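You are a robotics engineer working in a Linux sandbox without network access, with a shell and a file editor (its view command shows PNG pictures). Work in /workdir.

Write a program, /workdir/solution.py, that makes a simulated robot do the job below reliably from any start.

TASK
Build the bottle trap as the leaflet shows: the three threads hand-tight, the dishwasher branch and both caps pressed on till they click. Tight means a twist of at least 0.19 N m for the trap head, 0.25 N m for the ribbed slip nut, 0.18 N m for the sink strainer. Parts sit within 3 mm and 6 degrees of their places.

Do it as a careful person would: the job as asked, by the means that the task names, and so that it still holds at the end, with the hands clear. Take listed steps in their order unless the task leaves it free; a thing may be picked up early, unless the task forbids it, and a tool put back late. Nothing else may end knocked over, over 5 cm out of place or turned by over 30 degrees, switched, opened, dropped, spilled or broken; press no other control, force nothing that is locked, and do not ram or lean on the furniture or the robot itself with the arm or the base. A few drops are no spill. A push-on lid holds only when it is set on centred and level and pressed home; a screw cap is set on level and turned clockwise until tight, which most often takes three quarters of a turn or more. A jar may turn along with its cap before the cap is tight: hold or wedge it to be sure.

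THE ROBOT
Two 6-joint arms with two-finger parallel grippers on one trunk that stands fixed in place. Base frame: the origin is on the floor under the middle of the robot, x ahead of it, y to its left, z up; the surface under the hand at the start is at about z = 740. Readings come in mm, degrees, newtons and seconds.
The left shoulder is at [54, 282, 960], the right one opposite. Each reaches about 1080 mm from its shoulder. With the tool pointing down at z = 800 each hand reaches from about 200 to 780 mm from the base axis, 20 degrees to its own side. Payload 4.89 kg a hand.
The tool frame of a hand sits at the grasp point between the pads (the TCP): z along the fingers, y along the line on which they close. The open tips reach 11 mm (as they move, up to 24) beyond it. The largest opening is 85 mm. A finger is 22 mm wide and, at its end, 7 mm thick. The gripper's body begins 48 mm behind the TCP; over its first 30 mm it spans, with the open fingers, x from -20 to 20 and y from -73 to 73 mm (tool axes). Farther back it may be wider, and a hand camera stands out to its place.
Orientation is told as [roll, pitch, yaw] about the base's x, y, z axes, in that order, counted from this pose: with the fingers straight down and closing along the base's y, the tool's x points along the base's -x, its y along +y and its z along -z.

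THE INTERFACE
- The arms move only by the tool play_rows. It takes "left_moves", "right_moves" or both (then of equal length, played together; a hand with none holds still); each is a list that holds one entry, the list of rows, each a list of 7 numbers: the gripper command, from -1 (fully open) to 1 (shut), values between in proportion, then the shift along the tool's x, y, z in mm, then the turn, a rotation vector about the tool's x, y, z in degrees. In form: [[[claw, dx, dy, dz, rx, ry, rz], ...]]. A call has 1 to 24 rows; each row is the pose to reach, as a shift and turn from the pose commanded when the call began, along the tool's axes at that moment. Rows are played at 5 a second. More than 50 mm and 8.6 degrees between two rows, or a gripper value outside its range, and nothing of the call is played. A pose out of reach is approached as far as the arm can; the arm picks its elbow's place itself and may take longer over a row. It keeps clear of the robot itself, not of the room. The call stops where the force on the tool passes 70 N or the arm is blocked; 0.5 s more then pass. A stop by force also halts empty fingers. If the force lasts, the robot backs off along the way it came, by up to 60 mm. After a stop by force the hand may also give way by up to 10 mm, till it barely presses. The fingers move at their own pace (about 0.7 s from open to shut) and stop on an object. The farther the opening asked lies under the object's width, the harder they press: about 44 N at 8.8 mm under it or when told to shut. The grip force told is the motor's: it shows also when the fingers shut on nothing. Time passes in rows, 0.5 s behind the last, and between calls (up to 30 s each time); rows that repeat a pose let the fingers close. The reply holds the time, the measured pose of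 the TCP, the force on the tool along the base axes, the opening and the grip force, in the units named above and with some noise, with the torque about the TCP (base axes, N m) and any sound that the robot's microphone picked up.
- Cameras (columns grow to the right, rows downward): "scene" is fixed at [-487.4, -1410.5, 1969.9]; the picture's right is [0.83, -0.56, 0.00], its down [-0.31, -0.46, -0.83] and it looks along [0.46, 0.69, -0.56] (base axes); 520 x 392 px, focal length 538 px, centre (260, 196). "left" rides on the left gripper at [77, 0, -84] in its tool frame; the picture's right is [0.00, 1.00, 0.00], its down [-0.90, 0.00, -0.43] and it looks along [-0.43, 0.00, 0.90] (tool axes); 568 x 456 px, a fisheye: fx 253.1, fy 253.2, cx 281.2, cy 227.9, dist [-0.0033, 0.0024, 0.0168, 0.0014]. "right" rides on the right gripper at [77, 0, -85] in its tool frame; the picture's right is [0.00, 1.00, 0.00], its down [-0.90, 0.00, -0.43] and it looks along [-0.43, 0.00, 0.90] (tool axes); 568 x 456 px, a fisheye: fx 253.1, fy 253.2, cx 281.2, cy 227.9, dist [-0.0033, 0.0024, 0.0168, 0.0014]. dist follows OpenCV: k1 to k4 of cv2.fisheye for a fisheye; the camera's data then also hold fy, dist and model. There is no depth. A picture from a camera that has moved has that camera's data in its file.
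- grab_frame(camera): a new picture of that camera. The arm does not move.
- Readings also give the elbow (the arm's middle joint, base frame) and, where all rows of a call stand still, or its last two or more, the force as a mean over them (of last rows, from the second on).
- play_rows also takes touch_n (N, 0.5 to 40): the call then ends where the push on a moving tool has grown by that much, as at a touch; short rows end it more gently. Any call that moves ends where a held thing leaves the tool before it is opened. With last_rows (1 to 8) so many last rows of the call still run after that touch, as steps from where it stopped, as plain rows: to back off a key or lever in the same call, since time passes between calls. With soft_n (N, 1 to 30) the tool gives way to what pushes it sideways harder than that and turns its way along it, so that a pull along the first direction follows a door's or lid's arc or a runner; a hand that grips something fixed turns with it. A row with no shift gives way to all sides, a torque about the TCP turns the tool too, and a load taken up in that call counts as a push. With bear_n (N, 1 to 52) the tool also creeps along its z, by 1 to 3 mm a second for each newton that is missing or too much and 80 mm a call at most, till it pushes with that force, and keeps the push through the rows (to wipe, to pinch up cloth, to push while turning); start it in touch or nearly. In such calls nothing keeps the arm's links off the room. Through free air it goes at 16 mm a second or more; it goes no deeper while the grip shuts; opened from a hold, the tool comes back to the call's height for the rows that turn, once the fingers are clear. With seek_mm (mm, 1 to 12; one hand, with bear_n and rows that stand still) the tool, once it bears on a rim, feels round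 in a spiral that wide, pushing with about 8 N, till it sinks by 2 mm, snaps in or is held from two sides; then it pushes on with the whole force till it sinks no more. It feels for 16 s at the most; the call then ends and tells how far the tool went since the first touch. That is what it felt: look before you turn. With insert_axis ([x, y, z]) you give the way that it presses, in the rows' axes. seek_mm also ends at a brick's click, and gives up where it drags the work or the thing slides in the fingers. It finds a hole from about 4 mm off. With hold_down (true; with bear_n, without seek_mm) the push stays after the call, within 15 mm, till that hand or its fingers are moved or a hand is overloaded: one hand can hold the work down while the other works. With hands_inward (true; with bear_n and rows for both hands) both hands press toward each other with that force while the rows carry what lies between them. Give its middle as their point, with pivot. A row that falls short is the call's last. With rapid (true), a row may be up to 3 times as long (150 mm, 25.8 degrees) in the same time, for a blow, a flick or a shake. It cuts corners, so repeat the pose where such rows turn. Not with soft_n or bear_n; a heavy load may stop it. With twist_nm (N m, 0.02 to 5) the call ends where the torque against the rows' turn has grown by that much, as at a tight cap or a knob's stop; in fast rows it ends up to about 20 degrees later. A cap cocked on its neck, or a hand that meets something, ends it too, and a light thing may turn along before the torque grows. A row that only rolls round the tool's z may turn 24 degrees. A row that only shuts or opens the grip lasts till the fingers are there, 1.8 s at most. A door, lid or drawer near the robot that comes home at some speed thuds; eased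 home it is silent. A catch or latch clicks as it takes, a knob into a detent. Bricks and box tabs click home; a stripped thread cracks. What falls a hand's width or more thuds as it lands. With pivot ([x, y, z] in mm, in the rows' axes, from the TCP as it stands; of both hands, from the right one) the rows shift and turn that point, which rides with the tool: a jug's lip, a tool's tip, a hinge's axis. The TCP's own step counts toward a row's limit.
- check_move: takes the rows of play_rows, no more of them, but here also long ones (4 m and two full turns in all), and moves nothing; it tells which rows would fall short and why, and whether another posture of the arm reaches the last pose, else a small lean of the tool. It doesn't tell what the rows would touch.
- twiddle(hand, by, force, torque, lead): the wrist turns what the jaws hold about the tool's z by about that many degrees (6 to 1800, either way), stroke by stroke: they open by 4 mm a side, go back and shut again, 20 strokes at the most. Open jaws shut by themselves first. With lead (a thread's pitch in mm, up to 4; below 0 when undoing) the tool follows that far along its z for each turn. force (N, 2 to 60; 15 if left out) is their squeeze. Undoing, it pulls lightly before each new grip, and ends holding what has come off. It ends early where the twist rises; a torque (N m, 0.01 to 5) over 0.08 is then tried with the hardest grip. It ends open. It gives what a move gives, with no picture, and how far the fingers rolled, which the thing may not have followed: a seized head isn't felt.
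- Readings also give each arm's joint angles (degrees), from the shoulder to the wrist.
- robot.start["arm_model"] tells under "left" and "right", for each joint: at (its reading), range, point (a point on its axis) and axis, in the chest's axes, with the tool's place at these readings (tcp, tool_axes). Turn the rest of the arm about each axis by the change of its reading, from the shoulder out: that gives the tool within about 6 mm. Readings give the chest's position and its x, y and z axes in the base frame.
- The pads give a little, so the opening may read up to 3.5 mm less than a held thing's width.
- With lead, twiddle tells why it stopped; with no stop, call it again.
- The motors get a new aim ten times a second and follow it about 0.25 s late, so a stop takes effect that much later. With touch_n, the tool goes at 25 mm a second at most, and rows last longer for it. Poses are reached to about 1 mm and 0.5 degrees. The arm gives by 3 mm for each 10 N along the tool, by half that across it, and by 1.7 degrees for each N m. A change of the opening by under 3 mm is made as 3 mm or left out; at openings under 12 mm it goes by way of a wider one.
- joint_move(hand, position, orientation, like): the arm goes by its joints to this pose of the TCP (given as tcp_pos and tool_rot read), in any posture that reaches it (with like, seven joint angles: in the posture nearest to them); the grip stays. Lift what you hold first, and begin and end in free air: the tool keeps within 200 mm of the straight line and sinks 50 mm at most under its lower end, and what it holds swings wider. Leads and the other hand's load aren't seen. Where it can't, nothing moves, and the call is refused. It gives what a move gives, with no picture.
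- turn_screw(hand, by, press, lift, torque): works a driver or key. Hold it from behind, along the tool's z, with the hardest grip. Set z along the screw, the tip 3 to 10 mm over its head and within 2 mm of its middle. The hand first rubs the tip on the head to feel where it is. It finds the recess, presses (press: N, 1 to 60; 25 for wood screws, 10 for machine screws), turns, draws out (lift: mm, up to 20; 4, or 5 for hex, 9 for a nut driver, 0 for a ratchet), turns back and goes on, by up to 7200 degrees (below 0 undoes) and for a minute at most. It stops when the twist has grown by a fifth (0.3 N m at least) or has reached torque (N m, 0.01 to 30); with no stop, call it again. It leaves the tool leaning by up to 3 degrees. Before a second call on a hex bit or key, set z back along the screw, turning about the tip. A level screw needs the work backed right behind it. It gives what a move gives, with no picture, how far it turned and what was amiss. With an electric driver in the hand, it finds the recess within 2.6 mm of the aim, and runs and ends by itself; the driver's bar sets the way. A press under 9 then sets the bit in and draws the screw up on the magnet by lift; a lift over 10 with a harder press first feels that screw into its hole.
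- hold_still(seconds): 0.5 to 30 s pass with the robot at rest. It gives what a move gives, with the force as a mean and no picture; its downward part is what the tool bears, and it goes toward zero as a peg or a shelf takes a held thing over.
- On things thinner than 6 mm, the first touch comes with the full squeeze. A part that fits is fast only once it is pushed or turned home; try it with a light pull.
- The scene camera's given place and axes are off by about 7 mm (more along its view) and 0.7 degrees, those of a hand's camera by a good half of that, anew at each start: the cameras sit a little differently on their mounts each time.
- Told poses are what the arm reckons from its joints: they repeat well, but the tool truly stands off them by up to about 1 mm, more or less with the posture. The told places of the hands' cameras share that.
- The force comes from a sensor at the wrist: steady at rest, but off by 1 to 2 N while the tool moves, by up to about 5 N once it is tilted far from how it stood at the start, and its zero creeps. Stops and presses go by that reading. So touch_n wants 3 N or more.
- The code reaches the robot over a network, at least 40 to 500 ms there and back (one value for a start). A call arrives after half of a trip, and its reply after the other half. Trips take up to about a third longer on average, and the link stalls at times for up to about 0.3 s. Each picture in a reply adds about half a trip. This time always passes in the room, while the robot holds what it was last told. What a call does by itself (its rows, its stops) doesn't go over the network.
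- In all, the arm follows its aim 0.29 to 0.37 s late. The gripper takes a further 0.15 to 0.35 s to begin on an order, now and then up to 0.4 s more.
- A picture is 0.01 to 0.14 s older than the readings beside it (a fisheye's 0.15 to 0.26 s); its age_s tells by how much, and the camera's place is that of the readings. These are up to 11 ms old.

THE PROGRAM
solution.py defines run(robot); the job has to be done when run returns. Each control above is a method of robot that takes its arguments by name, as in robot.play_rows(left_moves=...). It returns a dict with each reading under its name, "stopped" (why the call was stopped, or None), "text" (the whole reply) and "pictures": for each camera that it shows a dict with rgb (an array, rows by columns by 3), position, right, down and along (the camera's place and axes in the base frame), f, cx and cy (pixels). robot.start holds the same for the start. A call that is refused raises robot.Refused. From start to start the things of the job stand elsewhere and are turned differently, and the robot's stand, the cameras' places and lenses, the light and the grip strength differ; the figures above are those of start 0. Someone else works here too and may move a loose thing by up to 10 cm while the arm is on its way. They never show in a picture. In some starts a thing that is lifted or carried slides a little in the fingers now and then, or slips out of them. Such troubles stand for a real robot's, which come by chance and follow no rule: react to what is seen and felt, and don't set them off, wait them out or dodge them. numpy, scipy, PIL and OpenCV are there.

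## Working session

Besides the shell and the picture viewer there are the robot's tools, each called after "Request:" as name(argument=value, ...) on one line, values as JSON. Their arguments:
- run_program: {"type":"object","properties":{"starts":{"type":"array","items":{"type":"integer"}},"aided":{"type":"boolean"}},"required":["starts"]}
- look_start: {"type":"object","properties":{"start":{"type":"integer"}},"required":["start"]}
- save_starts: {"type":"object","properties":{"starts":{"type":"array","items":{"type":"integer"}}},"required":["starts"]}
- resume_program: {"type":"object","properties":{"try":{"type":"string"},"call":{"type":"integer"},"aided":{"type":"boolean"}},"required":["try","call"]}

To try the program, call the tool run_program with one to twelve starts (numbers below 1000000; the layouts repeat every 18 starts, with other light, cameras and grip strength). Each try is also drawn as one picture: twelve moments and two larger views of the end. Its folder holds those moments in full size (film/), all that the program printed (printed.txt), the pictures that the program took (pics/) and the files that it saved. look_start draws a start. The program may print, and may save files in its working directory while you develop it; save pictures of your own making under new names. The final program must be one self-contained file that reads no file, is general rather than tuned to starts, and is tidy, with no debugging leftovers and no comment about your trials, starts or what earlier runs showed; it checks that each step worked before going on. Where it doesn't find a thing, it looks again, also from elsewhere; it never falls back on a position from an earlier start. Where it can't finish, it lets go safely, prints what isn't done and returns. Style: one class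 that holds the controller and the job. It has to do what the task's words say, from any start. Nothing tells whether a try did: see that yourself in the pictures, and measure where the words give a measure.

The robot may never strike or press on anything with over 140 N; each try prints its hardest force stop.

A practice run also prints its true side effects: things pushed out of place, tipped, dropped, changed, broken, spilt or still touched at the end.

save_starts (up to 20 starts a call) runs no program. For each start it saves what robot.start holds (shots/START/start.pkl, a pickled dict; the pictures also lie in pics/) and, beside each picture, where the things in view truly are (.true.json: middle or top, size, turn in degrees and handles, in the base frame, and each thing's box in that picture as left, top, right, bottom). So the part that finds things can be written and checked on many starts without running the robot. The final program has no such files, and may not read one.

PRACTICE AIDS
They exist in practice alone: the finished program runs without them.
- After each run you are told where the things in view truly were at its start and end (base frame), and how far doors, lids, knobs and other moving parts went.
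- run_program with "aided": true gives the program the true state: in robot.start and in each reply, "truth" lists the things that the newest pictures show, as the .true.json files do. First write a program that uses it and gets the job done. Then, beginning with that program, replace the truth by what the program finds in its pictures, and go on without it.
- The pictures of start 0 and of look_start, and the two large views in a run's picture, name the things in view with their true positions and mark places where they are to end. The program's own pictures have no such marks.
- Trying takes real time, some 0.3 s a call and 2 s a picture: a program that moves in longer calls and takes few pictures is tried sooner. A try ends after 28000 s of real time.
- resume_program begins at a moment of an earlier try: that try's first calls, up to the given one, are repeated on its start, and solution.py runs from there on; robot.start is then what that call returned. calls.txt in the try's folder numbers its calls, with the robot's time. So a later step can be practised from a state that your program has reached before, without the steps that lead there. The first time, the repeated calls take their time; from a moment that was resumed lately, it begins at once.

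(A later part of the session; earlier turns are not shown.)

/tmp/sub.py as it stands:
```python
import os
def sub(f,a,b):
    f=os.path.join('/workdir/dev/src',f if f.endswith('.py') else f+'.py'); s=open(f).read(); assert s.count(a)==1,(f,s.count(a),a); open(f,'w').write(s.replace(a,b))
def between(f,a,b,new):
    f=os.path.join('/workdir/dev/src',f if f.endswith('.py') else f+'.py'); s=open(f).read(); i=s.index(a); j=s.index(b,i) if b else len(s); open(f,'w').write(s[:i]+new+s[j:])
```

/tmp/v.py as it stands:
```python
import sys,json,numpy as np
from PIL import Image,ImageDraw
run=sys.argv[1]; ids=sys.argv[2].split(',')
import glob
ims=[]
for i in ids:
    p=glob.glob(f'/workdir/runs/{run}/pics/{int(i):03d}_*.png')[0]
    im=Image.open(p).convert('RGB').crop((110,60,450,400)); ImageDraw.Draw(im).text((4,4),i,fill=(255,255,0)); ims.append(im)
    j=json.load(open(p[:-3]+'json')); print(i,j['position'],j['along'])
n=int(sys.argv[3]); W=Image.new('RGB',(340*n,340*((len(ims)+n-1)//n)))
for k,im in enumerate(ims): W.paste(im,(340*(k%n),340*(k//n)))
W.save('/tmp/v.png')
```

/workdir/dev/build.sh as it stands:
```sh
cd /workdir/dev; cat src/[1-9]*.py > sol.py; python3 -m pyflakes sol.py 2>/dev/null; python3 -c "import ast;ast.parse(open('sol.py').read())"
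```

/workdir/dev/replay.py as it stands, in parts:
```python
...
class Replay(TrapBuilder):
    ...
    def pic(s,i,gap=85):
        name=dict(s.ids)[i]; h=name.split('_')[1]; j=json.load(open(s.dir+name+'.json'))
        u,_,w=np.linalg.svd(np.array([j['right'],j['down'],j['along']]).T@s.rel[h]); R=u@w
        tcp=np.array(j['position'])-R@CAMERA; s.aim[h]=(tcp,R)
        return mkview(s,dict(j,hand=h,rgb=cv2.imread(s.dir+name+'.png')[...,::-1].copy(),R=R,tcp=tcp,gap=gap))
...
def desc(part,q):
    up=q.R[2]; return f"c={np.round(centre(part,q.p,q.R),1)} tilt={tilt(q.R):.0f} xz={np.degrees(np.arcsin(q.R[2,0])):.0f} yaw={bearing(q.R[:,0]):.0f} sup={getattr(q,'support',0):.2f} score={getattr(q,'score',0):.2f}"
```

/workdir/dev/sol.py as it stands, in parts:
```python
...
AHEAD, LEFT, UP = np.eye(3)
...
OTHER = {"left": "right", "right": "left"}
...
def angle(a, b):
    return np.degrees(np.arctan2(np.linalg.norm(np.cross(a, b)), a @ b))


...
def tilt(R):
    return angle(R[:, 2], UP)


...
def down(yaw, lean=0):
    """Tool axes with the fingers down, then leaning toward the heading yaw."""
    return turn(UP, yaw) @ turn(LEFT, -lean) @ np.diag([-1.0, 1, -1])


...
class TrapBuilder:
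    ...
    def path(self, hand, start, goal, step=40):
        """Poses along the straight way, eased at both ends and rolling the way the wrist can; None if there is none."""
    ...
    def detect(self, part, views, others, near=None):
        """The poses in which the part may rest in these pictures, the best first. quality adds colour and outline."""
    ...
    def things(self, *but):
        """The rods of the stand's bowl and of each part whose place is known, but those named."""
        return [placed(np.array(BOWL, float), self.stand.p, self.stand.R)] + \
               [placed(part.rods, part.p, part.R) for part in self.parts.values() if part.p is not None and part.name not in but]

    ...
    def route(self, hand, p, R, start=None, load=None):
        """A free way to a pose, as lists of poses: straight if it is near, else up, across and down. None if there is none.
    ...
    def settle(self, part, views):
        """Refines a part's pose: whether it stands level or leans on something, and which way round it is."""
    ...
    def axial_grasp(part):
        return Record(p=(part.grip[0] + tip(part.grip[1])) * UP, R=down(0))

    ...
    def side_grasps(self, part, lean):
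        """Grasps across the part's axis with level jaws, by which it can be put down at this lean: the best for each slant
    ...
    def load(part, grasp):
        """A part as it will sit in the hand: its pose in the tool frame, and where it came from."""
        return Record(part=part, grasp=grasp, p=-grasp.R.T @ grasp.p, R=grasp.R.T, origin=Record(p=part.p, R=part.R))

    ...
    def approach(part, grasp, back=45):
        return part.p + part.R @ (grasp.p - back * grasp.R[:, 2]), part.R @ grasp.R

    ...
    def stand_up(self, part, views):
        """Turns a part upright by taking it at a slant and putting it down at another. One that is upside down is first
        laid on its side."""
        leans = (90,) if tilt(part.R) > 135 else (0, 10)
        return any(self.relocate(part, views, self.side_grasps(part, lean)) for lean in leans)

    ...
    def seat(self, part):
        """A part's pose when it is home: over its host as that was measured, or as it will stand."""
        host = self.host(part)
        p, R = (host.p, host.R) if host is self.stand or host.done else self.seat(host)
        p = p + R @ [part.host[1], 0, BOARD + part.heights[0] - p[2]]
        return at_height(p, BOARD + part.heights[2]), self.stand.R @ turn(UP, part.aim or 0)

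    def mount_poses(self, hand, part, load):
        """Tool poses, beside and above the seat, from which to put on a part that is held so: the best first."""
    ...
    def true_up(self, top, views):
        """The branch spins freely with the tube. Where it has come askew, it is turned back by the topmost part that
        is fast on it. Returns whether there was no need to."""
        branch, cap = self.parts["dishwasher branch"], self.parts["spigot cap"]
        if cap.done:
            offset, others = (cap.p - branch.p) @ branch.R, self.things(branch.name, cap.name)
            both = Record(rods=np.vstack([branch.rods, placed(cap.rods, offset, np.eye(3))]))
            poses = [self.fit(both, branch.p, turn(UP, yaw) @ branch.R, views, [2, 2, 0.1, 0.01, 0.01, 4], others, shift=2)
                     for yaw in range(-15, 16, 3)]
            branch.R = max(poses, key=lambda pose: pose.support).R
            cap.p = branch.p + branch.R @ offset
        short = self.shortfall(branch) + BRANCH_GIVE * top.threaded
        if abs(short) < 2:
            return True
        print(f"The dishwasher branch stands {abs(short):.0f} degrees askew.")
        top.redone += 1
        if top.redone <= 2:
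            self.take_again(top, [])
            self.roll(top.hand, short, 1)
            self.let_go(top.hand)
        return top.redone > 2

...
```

View /tmp/v.png

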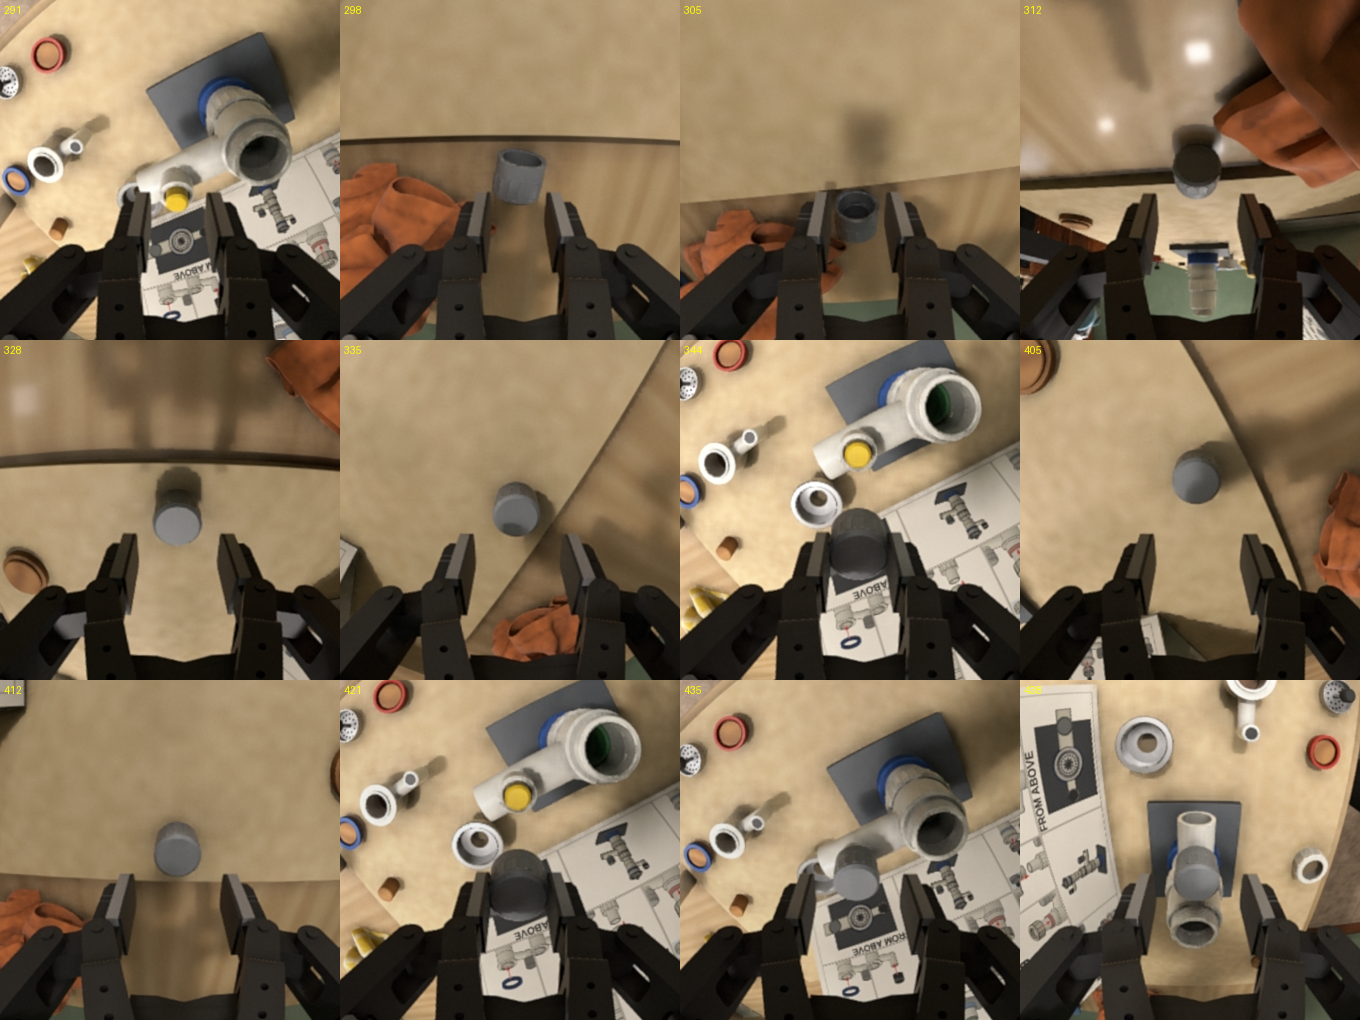

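```bash
cd /workdir; python3 - <<'E'
import sys; sys.path.insert(0,'/tmp')
from sub import *
sub('9_job','        if abs(short) < 2:\n','        if abs(short) < 1.6:\n')
E
sh dev/build.sh; cp dev/sol.py dev/sol_v6.py; cp dev/sol.py solution.py; python3 -c "import ast;ast.parse(open('solution.py').read())"
```

```text
(no output)
```

Request:
run_program(starts=[306,307,309,310,313,314,315,316,317,323])

```text
start 306: the program ran to its end; ended at 1482 s after 728 calls; force stops 0; side effects: none; picture: runs/047_start306/film.png
truly, at the start (base frame, mm): catch cup middle [507.0, 309.0, 785.0], turned 24.0 degrees; bowl seal middle [445.0, 400.0, 763.0], turned -90.0 degrees; vent float middle [685.0, 401.0, 764.0], turned 49.0 degrees; dip tube middle [540.0, -320.0, 756.0], turned -180.0 degrees; slip washer middle [435.0, 10.0, 764.0], turned -90.0 degrees; strainer gasket middle [535.0, -150.0, 763.0], turned -90.0 degrees; strainer insert middle [606.0, -58.0, 770.0], turned 10.0 degrees; trap head middle [536.0, 435.0, 775.0], turned 105.0 degrees; vent cap middle [631.0, 344.0, 765.0], turned -127.0 degrees; ribbed slip nut middle [417.0, -65.0, 763.0], turned -35.0 degrees; dishwasher branch middle [531.0, -16.0, 779.0], turned 75.0 degrees; spigot cap middle [429.0, -216.0, 750.0], turned -71.0 degrees; sink strainer middle [635.0, 10.0, 772.0], turned -90.0 degrees; leaflet middle [789.0, 150.0, 885.0], turned -90.0 degrees; trap bowl stand middle [585.0, 150.0, 791.0], turned -90.0 degrees; trap parts board middle [640.0, 150.0, 761.0], turned -90.0 degrees
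truly, at the end (base frame, mm): dip tube middle [585.0, 149.0, 859.0], turned -68.0 degrees; slip washer middle [585.0, 150.0, 898.0], turned -103.0 degrees; strainer gasket middle [586.0, 150.0, 972.0], turned 123.0 degrees; strainer insert middle [585.0, 151.0, 996.0], turned -116.0 degrees; trap head middle [585.0, 119.0, 857.0], turned -90.0 degrees; vent cap middle [585.0, 86.0, 893.0], turned -142.0 degrees; ribbed slip nut middle [585.0, 150.0, 896.0], turned 65.0 degrees; dishwasher branch middle [586.0, 170.0, 951.0], turned -91.0 degrees; spigot cap middle [586.0, 205.0, 972.0], turned 87.0 degrees; sink strainer middle [585.0, 149.0, 979.0], turned 56.0 degrees; trap bowl stand middle [585.0, 150.0, 791.0], turned -90.0 degrees
The strainer gasket: it did not come up with the hand.
The bottle trap is built.

start 307: the program ran to its end; ended at 1459 s after 766 calls; force stops 0; side effects: none; picture: runs/047_start307/film.png
truly, at the start (base frame, mm): catch cup middle [600.0, 238.0, 785.0], turned 97.0 degrees; bowl seal middle [495.0, 350.0, 763.0], turned -90.0 degrees; vent float middle [726.0, 357.0, 764.0], turned 72.0 degrees; dip tube middle [688.0, -285.0, 822.0], turned -58.0 degrees; slip washer middle [485.0, -40.0, 764.0], turned -90.0 degrees; strainer gasket middle [585.0, -200.0, 763.0], turned -90.0 degrees; strainer insert middle [701.0, -124.0, 770.0], turned -115.0 degrees; trap head middle [625.0, 398.0, 775.0], turned 93.0 degrees; vent cap middle [561.0, 330.0, 765.0], turned 179.0 degrees; ribbed slip nut middle [457.0, -114.0, 763.0], turned 58.0 degrees; dishwasher branch middle [497.0, 70.0, 779.0], turned -134.0 degrees; spigot cap middle [639.0, -239.0, 762.0], turned -104.0 degrees; sink strainer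 middle [617.0, -15.0, 772.0], turned -87.0 degrees; trap bowl stand middle [635.0, 100.0, 791.0], turned -90.0 degrees; leaflet middle [839.0, 100.0, 885.0], turned -90.0 degrees; trap parts board middle [690.0, 100.0, 761.0], turned -90.0 degrees
truly, at the end (base frame, mm): catch cup middle [634.0, 99.0, 807.0], turned -155.0 degrees; dip tube middle [635.0, 100.0, 859.0], turned -150.0 degrees; slip washer middle [635.0, 100.0, 898.0], turned -105.0 degrees; strainer gasket middle [635.0, 100.0, 972.0], turned 152.0 degrees; strainer insert middle [635.0, 101.0, 996.0], turned 8.0 degrees; trap head middle [635.0, 69.0, 857.0], turned -90.0 degrees; vent cap middle [635.0, 36.0, 893.0], turned 178.0 degrees; ribbed slip nut middle [635.0, 100.0, 896.0], turned 161.0 degrees; dishwasher branch middle [635.0, 121.0, 951.0], turned -91.0 degrees; spigot cap middle [636.0, 156.0, 972.0], turned 62.0 degrees; sink strainer middle [635.0, 100.0, 979.0], turned 13.0 degrees
The strainer gasket: it did not come up with the hand.
The bottle trap is built.

start 309: the program ran to its end; ended at 1388 s after 656 calls; force stops 0; side effects: none; picture: runs/047_start309/film.png
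truly, at the start (base frame, mm): catch cup middle [582.0, 112.0, 785.0], turned 119.0 degrees; bowl seal middle [495.0, 250.0, 763.0], turned -90.0 degrees; vent float middle [702.0, 303.0, 764.0], turned -7.0 degrees; dip tube middle [502.0, -374.0, 822.0], turned 42.0 degrees; slip washer middle [485.0, -140.0, 764.0], turned -90.0 degrees; strainer gasket middle [585.0, -300.0, 763.0], turned -90.0 degrees; strainer insert middle [648.0, -243.0, 770.0], turned -82.0 degrees; trap head middle [640.0, 192.0, 775.0], turned -170.0 degrees; vent cap middle [578.0, 346.0, 765.0], turned 59.0 degrees; ribbed slip nut middle [458.0, -239.0, 763.0], turned 27.0 degrees; dishwasher branch middle [568.0, -135.0, 779.0], turned -106.0 degrees; spigot cap middle [586.0, -371.0, 750.0], turned -155.0 degrees; sink strainer middle [685.0, -140.0, 772.0], turned -90.0 degrees; trap bowl stand middle [635.0, 0.0, 791.0], turned -90.0 degrees; trap parts board middle [690.0, 0.0, 761.0], turned -90.0 degrees; leaflet middle [839.0, 0.0, 885.0], turned -90.0 degrees
truly, at the end (base frame, mm): dip tube middle [635.0, 0.0, 859.0], turned -46.0 degrees; slip washer middle [635.0, 0.0, 898.0], turned -136.0 degrees; strainer gasket middle [635.0, 1.0, 972.0], turned -90.0 degrees; strainer insert middle [635.0, 0.0, 996.0], turned -81.0 degrees; trap head middle [635.0, -31.0, 857.0], turned -89.0 degrees; vent cap middle [635.0, -64.0, 893.0], turned 59.0 degrees; ribbed slip nut middle [635.0, 0.0, 896.0], turned -124.0 degrees; dishwasher branch middle [635.0, 21.0, 951.0], turned -90.0 degrees; spigot cap middle [635.0, 56.0, 972.0], turned 149.0 degrees; sink strainer middle [635.0, 0.0, 979.0], turned -137.0 degrees
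The bottle trap is built.

start 310: the program ran to its end; ended at 1473 s after 679 calls; force stops 0; side effects: none; picture: runs/047_start310/film.png
truly, at the start (base frame, mm): catch cup middle [499.0, 63.0, 785.0], turned 131.0 degrees; bowl seal middle [445.0, 200.0, 763.0], turned -90.0 degrees; vent float middle [673.0, 188.0, 764.0], turned -96.0 degrees; dip tube middle [548.0, -429.0, 822.0], turned -139.0 degrees; slip washer middle [435.0, -190.0, 764.0], turned -90.0 degrees; strainer gasket middle [535.0, -350.0, 763.0], turned -90.0 degrees; strainer insert middle [610.0, -274.0, 770.0], turned -15.0 degrees; trap head middle [613.0, 125.0, 775.0], turned 82.0 degrees; vent cap middle [457.0, 292.0, 765.0], turned 150.0 degrees; ribbed slip nut middle [421.0, -31.0, 763.0], turned -16.0 degrees; dishwasher branch middle [535.0, -240.0, 779.0], turned -90.0 degrees; spigot cap middle [392.0, -377.0, 762.0], turned -148.0 degrees; sink strainer middle [635.0, -190.0, 772.0], turned -90.0 degrees; trap bowl stand middle [585.0, -50.0, 791.0], turned -90.0 degrees; leaflet middle [789.0, -50.0, 885.0], turned -90.0 degrees; trap parts board middle [640.0, -50.0, 761.0], turned -90.0 degrees
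truly, at the end (base frame, mm): dip tube middle [585.0, -50.0, 859.0], turned 5.0 degrees; slip washer middle [585.0, -50.0, 898.0], turned -91.0 degrees; strainer gasket middle [585.0, -50.0, 972.0], turned -95.0 degrees; strainer insert middle [585.0, -50.0, 996.0], turned 131.0 degrees; trap head middle [585.0, -81.0, 857.0], turned -90.0 degrees; vent cap middle [586.0, -114.0, 893.0], turned -91.0 degrees; ribbed slip nut middle [585.0, -50.0, 896.0], turned 70.0 degrees; dishwasher branch middle [585.0, -30.0, 951.0], turned -90.0 degrees; spigot cap middle [585.0, 6.0, 972.0], turned 32.0 degrees; sink strainer middle [585.0, -50.0, 979.0], turned 43.0 degrees; orange t-shirt middle [759.0, 422.0, 772.0], its own corners (two of the hem, then the upper outer ends) [[755.0, 501.0, 741.0], [763.0, 429.0, 741.0], [661.0, 373.0, 741.0], [836.0, 477.0, 741.0]], the middle of its top edge [737.0, 339.0, 745.0], 20% lying open
The bottle trap is built.

start 313: the program ran to its end; ended at 4183 s after 1890 calls; force stops 0; side effects: trap branch was dropped, not set down; trap tube was dropped, not set down; picture: runs/047_start313/film.png
truly, at the start (base frame, mm): catch cup middle [589.0, 54.0, 785.0], turned -16.0 degrees; bowl seal middle [545.0, 200.0, 763.0], turned -90.0 degrees; vent float middle [756.0, 185.0, 764.0], turned 21.0 degrees; dip tube middle [637.0, -447.0, 822.0], turned 134.0 degrees; slip washer middle [535.0, -190.0, 764.0], turned -90.0 degrees; strainer gasket middle [635.0, -350.0, 763.0], turned -90.0 degrees; strainer insert middle [735.0, -270.0, 770.0], turned -90.0 degrees; trap head middle [645.0, 199.0, 789.0], turned -90.0 degrees; vent cap middle [658.0, 358.0, 753.0], turned 106.0 degrees; ribbed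 slip nut middle [567.0, -275.0, 763.0], turned -90.0 degrees; dishwasher branch middle [635.0, -240.0, 779.0], turned -90.0 degrees; spigot cap middle [547.0, -425.0, 752.0], turned -174.0 degrees; sink strainer middle [731.0, -180.0, 772.0], turned -147.0 degrees; trap bowl stand middle [685.0, -50.0, 791.0], turned -90.0 degrees; trap parts board middle [740.0, -50.0, 761.0], turned -90.0 degrees; leaflet middle [889.0, -50.0, 885.0], turned -90.0 degrees
truly, at the end (base frame, mm): dip tube middle [685.0, -50.0, 859.0], turned 73.0 degrees; strainer gasket middle [636.0, -350.0, 763.0], turned -90.0 degrees; strainer insert middle [742.0, -270.0, 770.0], turned -90.0 degrees; trap head middle [686.0, -81.0, 857.0], turned -90.0 degrees; vent cap middle [686.0, -114.0, 893.0], turned 87.0 degrees; ribbed slip nut middle [686.0, -50.0, 896.0], turned 1.0 degrees; dishwasher branch middle [677.0, 134.0, 770.0], turned -85.0 degrees; spigot cap middle [547.0, -425.0, 752.0], turned -174.0 degrees; sink strainer middle [581.0, 53.0, 772.0], turned -170.0 degrees
The catch cup: it slipped out of the fingers.
The dip tube: it does not go on to its seat.
The dip tube: it slipped out of the fingers.
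The dip tube: it does not go on to its seat.
The dip tube: it slipped out of the fingers.
The dishwasher branch is not home yet.
The dishwasher branch: it has slid in the fingers.
The branch does not click: the tube is taken out to be turned over.
The slip washer: it slipped out of the fingers.
The dishwasher branch: it slipped out of the fingers.
The dishwasher branch: it is not on the trap.
The dishwasher branch: it does not stay upright.
The dishwasher branch: it does not stay upright.
Stopped: the dishwasher branch is not to be found.
Not done: dishwasher branch, spigot cap, strainer gasket, sink strainer, strainer insert.

start 314: the program ran to its end; ended at 1673 s after 873 calls; force stops 0; side effects: none; picture: runs/047_start314/film.png
truly, at the start (base frame, mm): catch cup middle [448.0, 160.0, 785.0], turned 123.0 degrees; bowl seal middle [495.0, 300.0, 763.0], turned -90.0 degrees; vent float middle [693.0, 243.0, 764.0], turned -6.0 degrees; dip tube middle [488.0, -336.0, 822.0], turned -49.0 degrees; slip washer middle [485.0, -90.0, 764.0], turned -90.0 degrees; strainer gasket middle [585.0, -250.0, 763.0], turned -90.0 degrees; strainer insert middle [685.0, -170.0, 770.0], turned -90.0 degrees; trap head middle [605.0, 248.0, 775.0], turned 138.0 degrees; vent cap middle [513.0, 373.0, 765.0], turned 101.0 degrees; ribbed slip nut middle [460.0, -180.0, 763.0], turned -135.0 degrees; dishwasher branch middle [549.0, -102.0, 779.0], turned -90.0 degrees; spigot cap middle [557.0, -328.0, 752.0], turned -173.0 degrees; sink strainer middle [525.0, 0.0, 772.0], turned 140.0 degrees; trap bowl stand middle [635.0, 50.0, 791.0], turned -90.0 degrees; yellow dish towel middle [820.0, -441.0, 769.0], its own corners [[933.0,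 -494.0, 746.0], [835.0, -449.0, 741.0], [742.0, -393.0, 741.0], [850.0, -379.0, 741.0]], 16% lying open; trap parts board middle [690.0, 50.0, 761.0], turned -90.0 degrees
truly, at the end (base frame, mm): dip tube middle [636.0, 50.0, 859.0], turned -144.0 degrees; slip washer middle [636.0, 50.0, 898.0], turned -74.0 degrees; strainer gasket middle [636.0, 50.0, 972.0], turned 154.0 degrees; strainer insert middle [635.0, 50.0, 996.0], turned -92.0 degrees; trap head middle [635.0, 19.0, 857.0], turned -90.0 degrees; vent cap middle [635.0, -14.0, 893.0], turned 143.0 degrees; ribbed slip nut middle [635.0, 50.0, 896.0], turned 85.0 degrees; dishwasher branch middle [635.0, 71.0, 951.0], turned -90.0 degrees; spigot cap middle [635.0, 106.0, 972.0], turned -135.0 degrees; sink strainer middle [636.0, 50.0, 979.0], turned 1.0 degrees
The trap head: it slipped out of the fingers.
The vent cap: it slipped out of the fingers.
The dishwasher branch: the arm was stopped: stopped in row 2 (right hand): the held thing left the tool; the commanded pose is now the measured one.
The dishwasher branch stands 4 degrees askew.
The bottle trap is built.

start 315: the program ran to its end; ended at 1614 s after 835 calls; force stops 0; side effects: none; picture: runs/047_start315/film.png
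truly, at the start (base frame, mm): catch cup middle [697.0, 123.0, 785.0], turned 176.0 degrees; bowl seal middle [645.0, 250.0, 763.0], turned -90.0 degrees; vent float middle [881.0, 235.0, 764.0], turned -167.0 degrees; dip tube middle [813.0, -454.0, 756.0], turned -179.0 degrees; slip washer middle [635.0, -140.0, 764.0], turned -90.0 degrees; strainer gasket middle [735.0, -300.0, 763.0], turned -90.0 degrees; strainer insert middle [821.0, -212.0, 770.0], turned 47.0 degrees; trap head middle [795.0, 167.0, 775.0], turned -13.0 degrees; vent cap middle [817.0, 328.0, 765.0], turned -85.0 degrees; ribbed slip nut middle [627.0, -244.0, 763.0], turned -112.0 degrees; dishwasher branch middle [735.0, -190.0, 779.0], turned -90.0 degrees; spigot cap middle [656.0, -343.0, 762.0], turned 114.0 degrees; sink strainer middle [835.0, -140.0, 772.0], turned -90.0 degrees; trap bowl stand middle [785.0, 0.0, 791.0], turned -90.0 degrees; yellow dish towel middle [970.0, -491.0, 769.0], its own corners [[1083.0, -545.0, 746.0], [985.0, -499.0, 741.0], [891.0, -443.0, 741.0], [1000.0, -430.0, 741.0]], 16% lying open; trap parts board middle [840.0, 0.0, 761.0], turned -90.0 degrees
truly, at the end (base frame, mm): dip tube middle [785.0, 0.0, 859.0], turned 23.0 degrees; strainer gasket middle [785.0, 0.0, 972.0], turned 111.0 degrees; strainer insert middle [786.0, 0.0, 996.0], turned -128.0 degrees; trap head middle [785.0, -31.0, 857.0], turned -90.0 degrees; vent cap middle [785.0, -64.0, 893.0], turned -99.0 degrees; ribbed slip nut middle [785.0, 0.0, 896.0], turned -28.0 degrees; dishwasher branch middle [786.0, 21.0, 951.0], turned -91.0 degrees; spigot cap middle [786.0, 56.0, 972.0], turned -137.0 degrees; sink strainer middle [785.0, 0.0, 979.0], turned -144.0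 degrees
The dip tube: it does not go on to its seat.
The strainer gasket: it did not come up with the hand.
The dishwasher branch stands 2 degrees askew.
The bottle trap is built.

start 316: the program ran to its end; ended at 1278 s after 677 calls; force stops 0; side effects: none; picture: runs/047_start316/film.png
truly, at the start (base frame, mm): catch cup middle [586.0, 157.0, 785.0], turned -75.0 degrees; bowl seal middle [595.0, 300.0, 763.0], turned -90.0 degrees; vent float middle [792.0, 326.0, 764.0], turned -70.0 degrees; dip tube middle [619.0, -297.0, 834.0], turned -25.0 degrees; slip washer middle [585.0, -90.0, 764.0], turned -90.0 degrees; strainer gasket middle [685.0, -250.0, 763.0], turned -90.0 degrees; strainer insert middle [796.0, -171.0, 770.0], turned 44.0 degrees; trap head middle [714.0, 242.0, 775.0], turned 174.0 degrees; vent cap middle [693.0, 392.0, 765.0], turned -66.0 degrees; ribbed slip nut middle [617.0, -182.0, 763.0], turned 109.0 degrees; dishwasher branch middle [600.0, 55.0, 779.0], turned -77.0 degrees; spigot cap middle [781.0, -332.0, 750.0], turned 148.0 degrees; sink strainer middle [785.0, -90.0, 772.0], turned -90.0 degrees; trap bowl stand middle [735.0, 50.0, 791.0], turned -90.0 degrees; trap parts board middle [790.0, 50.0, 761.0], turned -90.0 degrees; leaflet middle [939.0, 50.0, 885.0], turned -90.0 degrees
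truly, at the end (base frame, mm): dip tube middle [735.0, 50.0, 859.0], turned 41.0 degrees; slip washer middle [735.0, 50.0, 898.0], turned 0.0 degrees; strainer gasket middle [736.0, 50.0, 972.0], turned 93.0 degrees; strainer insert middle [736.0, 51.0, 997.0], turned 164.0 degrees; trap head middle [735.0, 19.0, 857.0], turned -90.0 degrees; vent cap middle [735.0, -14.0, 893.0], turned -66.0 degrees; ribbed slip nut middle [735.0, 50.0, 896.0], turned -52.0 degrees; dishwasher branch middle [736.0, 70.0, 951.0], turned -90.0 degrees; spigot cap middle [736.0, 106.0, 972.0], turned -165.0 degrees; sink strainer middle [735.0, 50.0, 979.0], turned 32.0 degrees
The bottle trap is built.

start 317: the program ran to its end; ended at 3149 s after 1571 calls; force stops 0; side effects: none; picture: runs/047_start317/film.png
truly, at the start (base frame, mm): catch cup middle [512.0, 156.0, 785.0], turned 28.0 degrees; bowl seal middle [545.0, 250.0, 763.0], turned -90.0 degrees; vent float middle [768.0, 189.0, 764.0], turned 172.0 degrees; dip tube middle [601.0, -370.0, 822.0], turned 114.0 degrees; slip washer middle [535.0, -140.0, 764.0], turned -90.0 degrees; strainer gasket middle [635.0, -300.0, 763.0], turned -90.0 degrees; strainer insert middle [735.0, -220.0, 770.0], turned -90.0 degrees; trap head middle [666.0, 176.0, 775.0], turned -65.0 degrees; vent cap middle [651.0, 380.0, 755.0], turned 0.0 degrees; ribbed slip nut middle [544.0, -240.0, 763.0], turned -126.0 degrees; dishwasher branch middle [635.0, -190.0, 779.0], turned -90.0 degrees; spigot cap middle [496.0, -373.0, 750.0], turned -62.0 degrees; sink strainer middle [735.0, -140.0, 772.0], turned -90.0 degrees; trap bowl stand middle [685.0, 0.0, 791.0], turned -90.0 degrees; trap parts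 board middle [740.0, 0.0, 761.0], turned -90.0 degrees; leaflet middle [889.0, 0.0, 885.0], turned -90.0 degrees
truly, at the end (base frame, mm): dip tube middle [685.0, 1.0, 859.0], turned 25.0 degrees; strainer gasket middle [635.0, -300.0, 763.0], turned -90.0 degrees; strainer insert middle [735.0, -220.0, 770.0], turned -90.0 degrees; trap head middle [686.0, -31.0, 857.0], turned -89.0 degrees; vent cap middle [686.0, -64.0, 893.0], turned 26.0 degrees; ribbed slip nut middle [685.0, 0.0, 896.0], turned 79.0 degrees; dishwasher branch middle [507.0, -232.0, 776.0], turned -83.0 degrees; spigot cap middle [496.0, -373.0, 750.0], turned -62.0 degrees; sink strainer middle [735.0, -140.0, 772.0], turned -90.0 degrees
The bowl seal: it did not come up with the hand.
The dishwasher branch: it slipped out of the fingers.
The dishwasher branch: the jaws did not get hold of it.
The dishwasher branch: it does not stay upright.
The dishwasher branch: it does not stay upright.
The dishwasher branch: it does not stay upright.
The dishwasher branch: it slipped out of the fingers.
Stopped: the dishwasher branch is not to be found.
Not done: dishwasher branch, spigot cap, strainer gasket, sink strainer, strainer insert.

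start 323: the program ran to its end; ended at 1659 s after 825 calls; force stops 0; side effects: none; picture: runs/047_start323/film.png
truly, at the start (base frame, mm): catch cup middle [568.0, 183.0, 785.0], turned 66.0 degrees; bowl seal middle [595.0, 400.0, 763.0], turned -90.0 degrees; vent float middle [823.0, 386.0, 764.0], turned 60.0 degrees; dip tube middle [768.0, -189.0, 834.0], turned 31.0 degrees; slip washer middle [585.0, 10.0, 764.0], turned -90.0 degrees; strainer gasket middle [685.0, -150.0, 763.0], turned -90.0 degrees; strainer insert middle [565.0, 96.0, 770.0], turned -117.0 degrees; trap head middle [759.0, 424.0, 775.0], turned -96.0 degrees; vent cap middle [718.0, 516.0, 758.0], turned -12.0 degrees; ribbed slip nut middle [601.0, -72.0, 763.0], turned 4.0 degrees; dishwasher branch middle [685.0, -40.0, 779.0], turned -90.0 degrees; spigot cap middle [536.0, -183.0, 762.0], turned -155.0 degrees; sink strainer middle [780.0, 25.0, 772.0], turned -116.0 degrees; trap bowl stand middle [735.0, 150.0, 791.0], turned -90.0 degrees; trap parts board middle [790.0, 150.0, 761.0], turned -90.0 degrees; leaflet middle [939.0, 150.0, 885.0], turned -90.0 degrees
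truly, at the end (base frame, mm): dip tube middle [734.0, 150.0, 859.0], turned -164.0 degrees; strainer gasket middle [734.0, 149.0, 972.0], turned -117.0 degrees; strainer insert middle [736.0, 149.0, 997.0], turned -10.0 degrees; trap head middle [735.0, 118.0, 857.0], turned -90.0 degrees; vent cap middle [735.0, 86.0, 893.0], turned 129.0 degrees; ribbed slip nut middle [735.0, 150.0, 896.0], turned -15.0 degrees; dishwasher branch middle [735.0, 170.0, 951.0], turned -91.0 degrees; spigot cap middle [736.0, 206.0, 972.0], turned -127.0 degrees; sink strainer middle [734.0, 150.0, 979.0], turned -70.0 degrees
The vent cap: it slipped out of the fingers.
The dishwasher branch stands 2 degrees askew.
The bottle trap is built.
```

```bash
cd /workdir; for r in 317 313; do ls runs/047_start$r/pics | grep png | sed 's/_left.png/L/;s/_right.png/R/' | sort -n | tr '\n' ' '; echo; echo; done
```

```text
000L 000R 000_scene.png 007R 013R 018R 021R 025R 029R 032R 037L 043L 048L 052L 055L 059L 062L 068L 072L 075L 087L 097L 101L 104L 110L 113L 148L 153L 156L 197L 207L 211L 214L 217L 222L 239L 243L 246L 256L 308L 312L 315L 318L 321L 330L 339L 342L 347L 351L 354L 358L 362L 377L 381L 384L 393L 407L 410L 415R 418R 422R 431R 441R 445R 448R 451R 454R 462R 472R 476R 480R 485R 488R 498R 548R 551R 555R 559R 563R 575R 578R 582R 585R 591R 609R 612R 617R 633R 636R 641R 655R 659R 666R 681R 685R 690R 706R 709R 713R 722R 727R 731R 736L 739L 742L 746R 749R 752R 755R 758R 763R 769R 784R 787R 790R 796R 811R 815R 819R 824R 840R 843R 847R 852R 867R 870R 874R 879R 894R 898R 902R 907R 923R 926R 930R 935R 950R 954R 959R 964R 982R 985R 988R 993R 1009R 1013R 1016R 1021R 1036R 1039R 1042R 1047R 1063R 1066R 1069R 1074R 1089R 1092R 1095R 1101R 1116R 1120R 1123R 1128R 1143R 1146R 1149R 1155R 1170R 1173R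 1176R 1181R 1199R 1202R 1205R 1211R 1226R 1229R 1232R 1237R 1252R 1256R 1259R 1264R 1280R 1283R 1286R 1291R 1306R 1310R 1313R 1318R 1333R 1338R 1341R 1346R 1361R 1365R 1368R 1373R 1388R 1392R 1395R 1401R 1419R 1422R 1425R 1430R 1445R 1450R 1454R 1458L 1461L 1464L 1468R 1471R 1475R 1478R 1481R 1485R 1491R 1506R 1510R 1513R 1518R 1533R 1536R 1539R 1545R 1556R 1559R 1562R 1566L 1569L 1572L 1576R 1579R 1582R 1585R 1588R 1592R 1597L 1600L 1603L 1607R 1610R 1613R 1616R 1619R 1624R 1629L 1632L 1635L 1639R 1642R 1645R 

000L 000R 000_scene.png 007R 013R 018R 021R 025R 029R 032R 038L 044L 049L 052L 056L 060L 064L 069L 073L 076L 091L 096L 100L 103L 107L 112L 117L 134L 138L 141L 151L 161L 165L 168L 172L 175L 196L 205L 209L 215R 219R 222R 241L 244L 248L 251L 255L 259R 262R 265R 270L 273L 276L 285L 335L 339L 342L 353L 357L 360L 363L 366L 375L 384L 387L 391L 395L 399L 415L 418L 421L 425L 428L 444L 447L 450L 460L 473L 476L 482R 485R 488R 497R 571R 575R 580R 586L 589L 592L 596R 599R 602R 606R 610R 616R 619R 628R 698R 701R 705R 710L 713L 716L 720R 723R 727R 730R 733R 737R 740R 756R 761R 764R 767R 775R 785R 788R 791R 795R 798R 808R 817R 821R 825R 829R 832R 841R 891R 894R 897R 900R 903R 911R 947R 950R 953R 960R 970R 973R 976R 985R 1021R 1024R 1027R 1031R 1034R 1049R 1052R 1055R 1108R 1111R 1114R 1130R 1134R 1137R 1153R 1156R 1159R 1163R 1178R 1183R 1186R 1189R 1205R 1208R 1211R 1214R 1223R 1233R 1236R 1239R 1244R 1247R 1256R 1266R 1270R 1274R 1277R 1280R 1289R 1338R 1341R 1344R 1347R 1350R 1362R 1365R 1373L 1376L 1379L 1383R 1386R 1389R 1393R 1396R 1400R 1406R 1421R 1424R 1427R 1433R 1449R 1453R 1456R 1462R 1477R 1481R 1484R 1490R 1505R 1508R 1511R 1518R 1533R 1537R 1540R 1546R 1561R 1565R 1568R 1574R 1590R 1594R 1597R 1603R 1621R 1625R 1628R 1634R 1649R 1652R 1655R 1661R 1677R 1680R 1683R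 1689R 1704R 1707R 1710R 1716R 1731R 1735R 1738R 1744R 1760R 1764R 1767R 1773R 1788R 1792R 1795R 1801R 1816R 1820R 1823R 1829R 1848R 1851R 1854R 1860R 1875R 1879R 1883R 1888L 1891L 1894L 1898R 1901R 1904R 1908R 1911R 1915R 1920L 1923L 1926L 1930R 1933R 1936R 1941R 1944R 1948R 1953L 1956L 1959L 1963R 1966R 1969R 
```

```bash
cd /workdir; python3 /tmp/v.py 047_start317 563,575,578,582,585,591,609,612,617,633,636,641,655,666,681,690 4 >/dev/null; cp /tmp/v.png /tmp/v1.png; python3 /tmp/v.py 047_start317 784,790,796,811,819,824,840,847,852,1506,1518,1533,1545,1556,1559,1562 4 >/dev/null
```

```text
(no output)
```

View /tmp/v1.png

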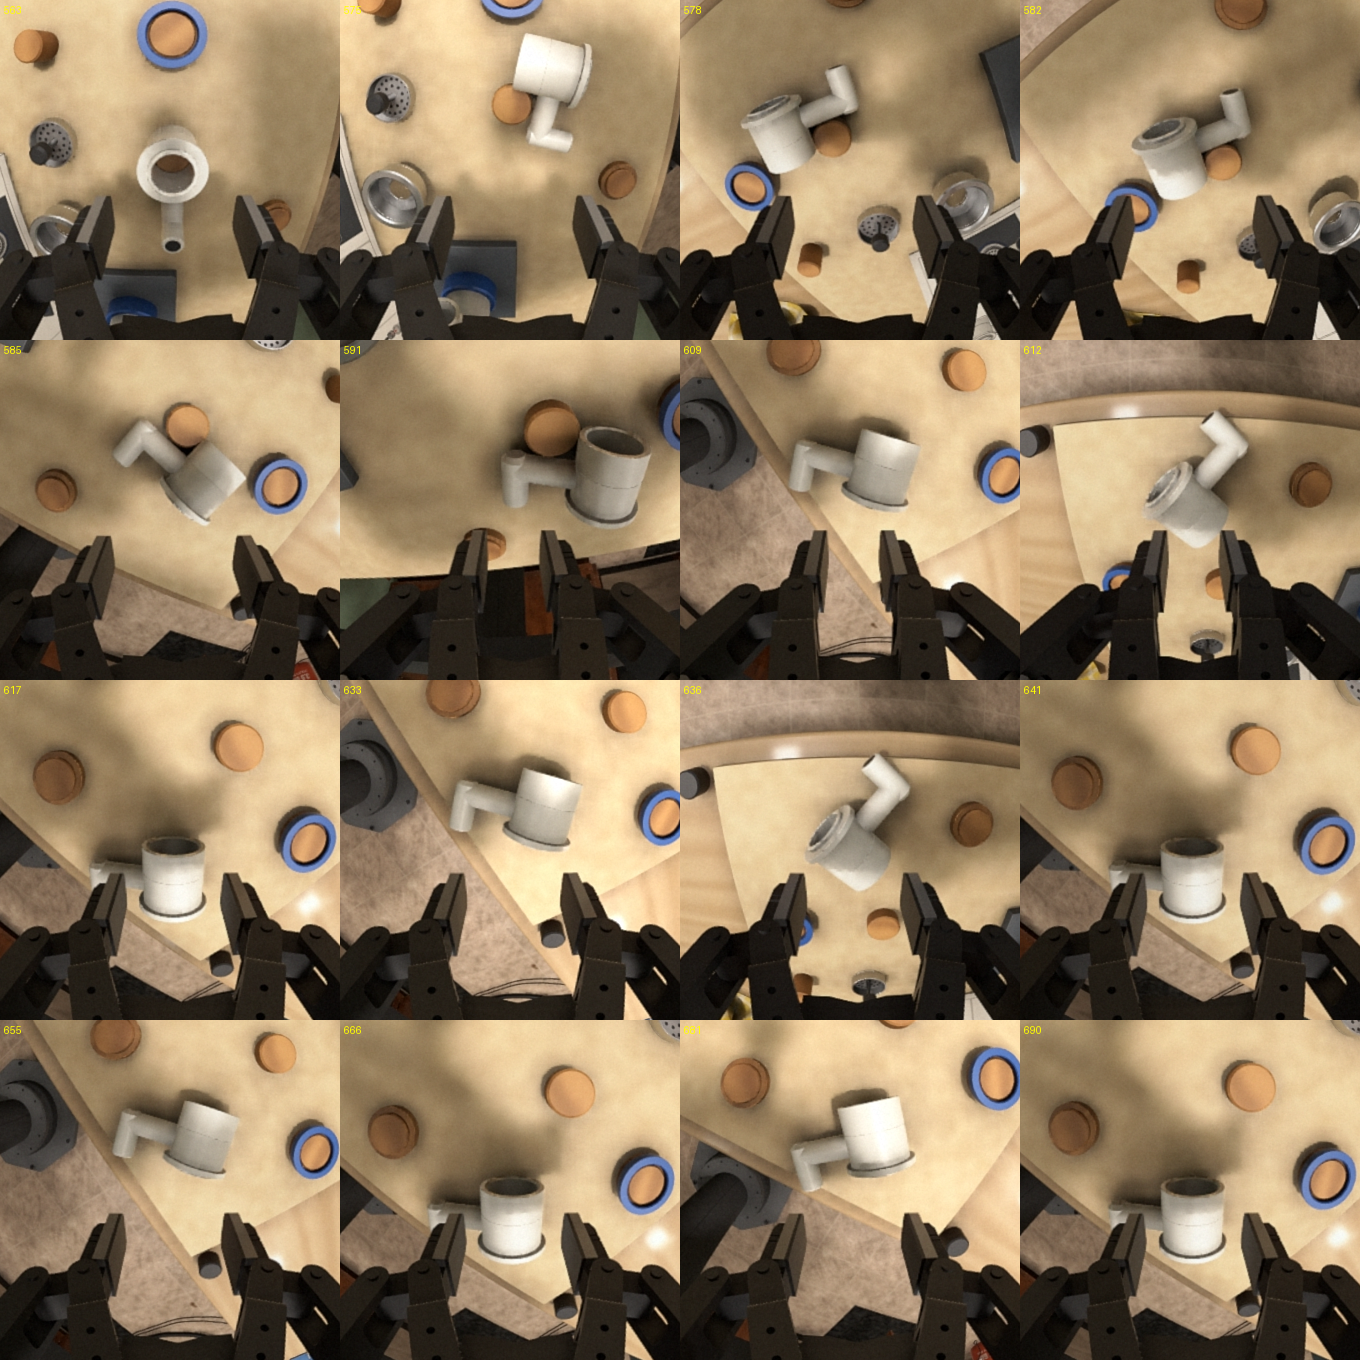

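View /tmp/v.png

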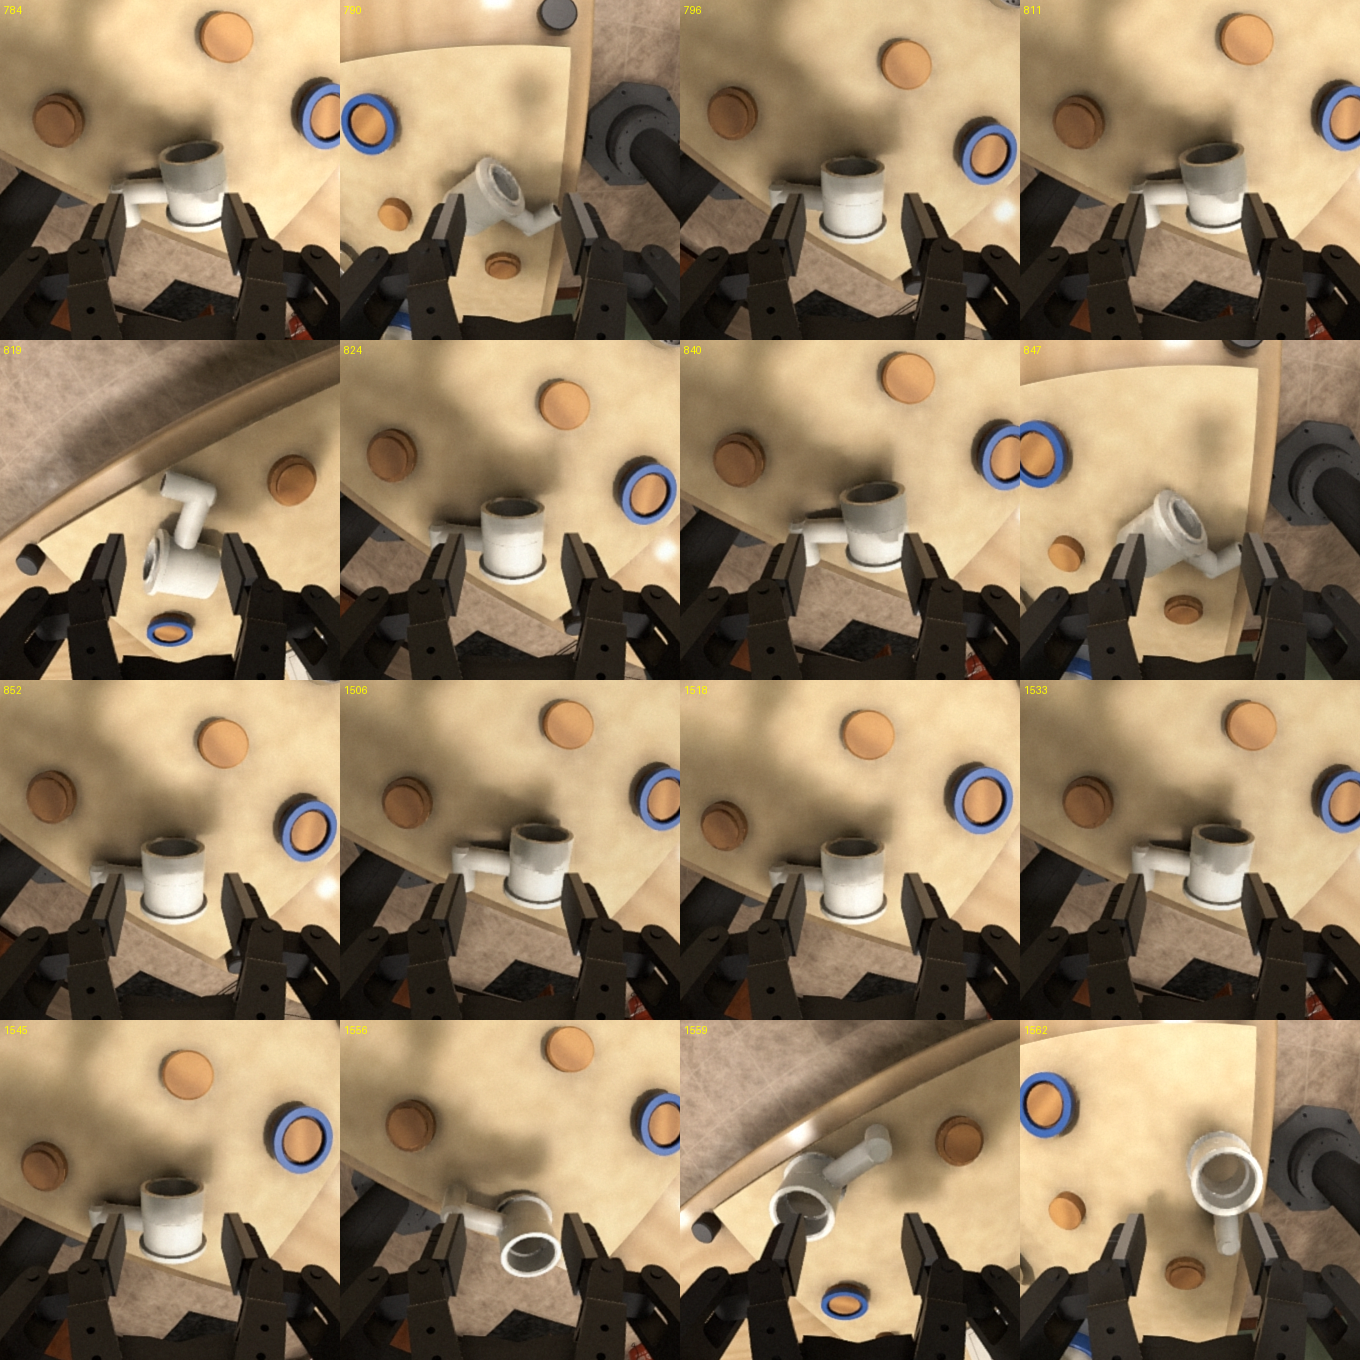

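```bash
cd /workdir; cat > /tmp/r6.py <<'E'
import sys; sys.path.insert(0,'/workdir/dev')
from replay import *
def setup(run,name):
    c=Replay(run); b=c.parts[name]
    for q in c.parts.values():
        able=c.mount_poses(q.hand,q,c.load(q,c.axial_grasp(q))); q.fitter=q.hand if able else OTHER[q.hand]
    for q in c.parts.values():
        if q is b: break
        q.p,q.R=c.seat(q); q.done=q.on=True
    c.aim['left']=(np.array([430,430,1080.]),down(0)); b.hand='right'
    c.pick=lambda part,g,views:print('  grasp',np.round(g.p,1),'slant',round(angle(g.R[:,2],-UP)),g.width,round(g.room,1))
    c.put_down=lambda hand,place:print('  place',np.round(place.p),round(tilt(place.R)),round(place.merit,1))
    return c,b
if __name__=='__main__':
  c,b=setup('047_start317','dishwasher branch')
  for ids,near in (((578,582,585),[620,-235,770.]),((633,636),[520,-230,770.])):
    views=[c.pic(i) for i in ids]
    found=c.detect(b,views,c.things(b.name),near=np.array(near))
    for q in found[:2]: print(ids,desc(b,q))
    b.p,b.R=found[0].p,found[0].R; c.settle(b,views); print('  ->',desc(b,b))
    for lean in (0,10):
        for g,a in c.side_grasps(b,lean): print(lean,round(angle(g.R[:,2],-UP)),np.round(g.p,1),round(g.merit,1),round(g.room,1),bool(c.route('right',*c.approach(b,g))))
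    print(c.stand_up(b,[]))
E
export OMP_NUM_THREADS=1; python3 /tmp/r6.py;  python3 /tmp/v.py 047_start313 497,571,580,616,628,698,705,730,740,756,761,775,911,947,985,1021 4 >/dev/null; cp /tmp/v.png /tmp/v1.png; python3 /tmp/v.py 047_start313 1350,1362,1365,1393,1400,1406,1421,1427,1433,1449,1848,1854,1860,1875,1879,1883 4 >/dev/null
```

```text
(578, 582, 585) c=[ 608.7 -218.5  777.8] tilt=87 xz=8 yaw=79 sup=0.55 score=0.72
(578, 582, 585) c=[ 609.4 -216.6  776.6] tilt=0 xz=0 yaw=90 sup=0.30 score=0.60
  -> c=[ 609.3 -217.9  773.4] tilt=86 xz=-7 yaw=78 sup=0.00 score=0.00
False
(633, 636) c=[ 531.7 -229.9  778.6] tilt=84 xz=9 yaw=134 sup=0.57 score=0.74
(633, 636) c=[ 530.  -229.1  777.2] tilt=0 xz=-0 yaw=146 sup=0.29 score=0.59
  -> c=[ 531.3 -230.3  773.6] tilt=85 xz=-5 yaw=136 sup=0.00 score=0.00
False
```

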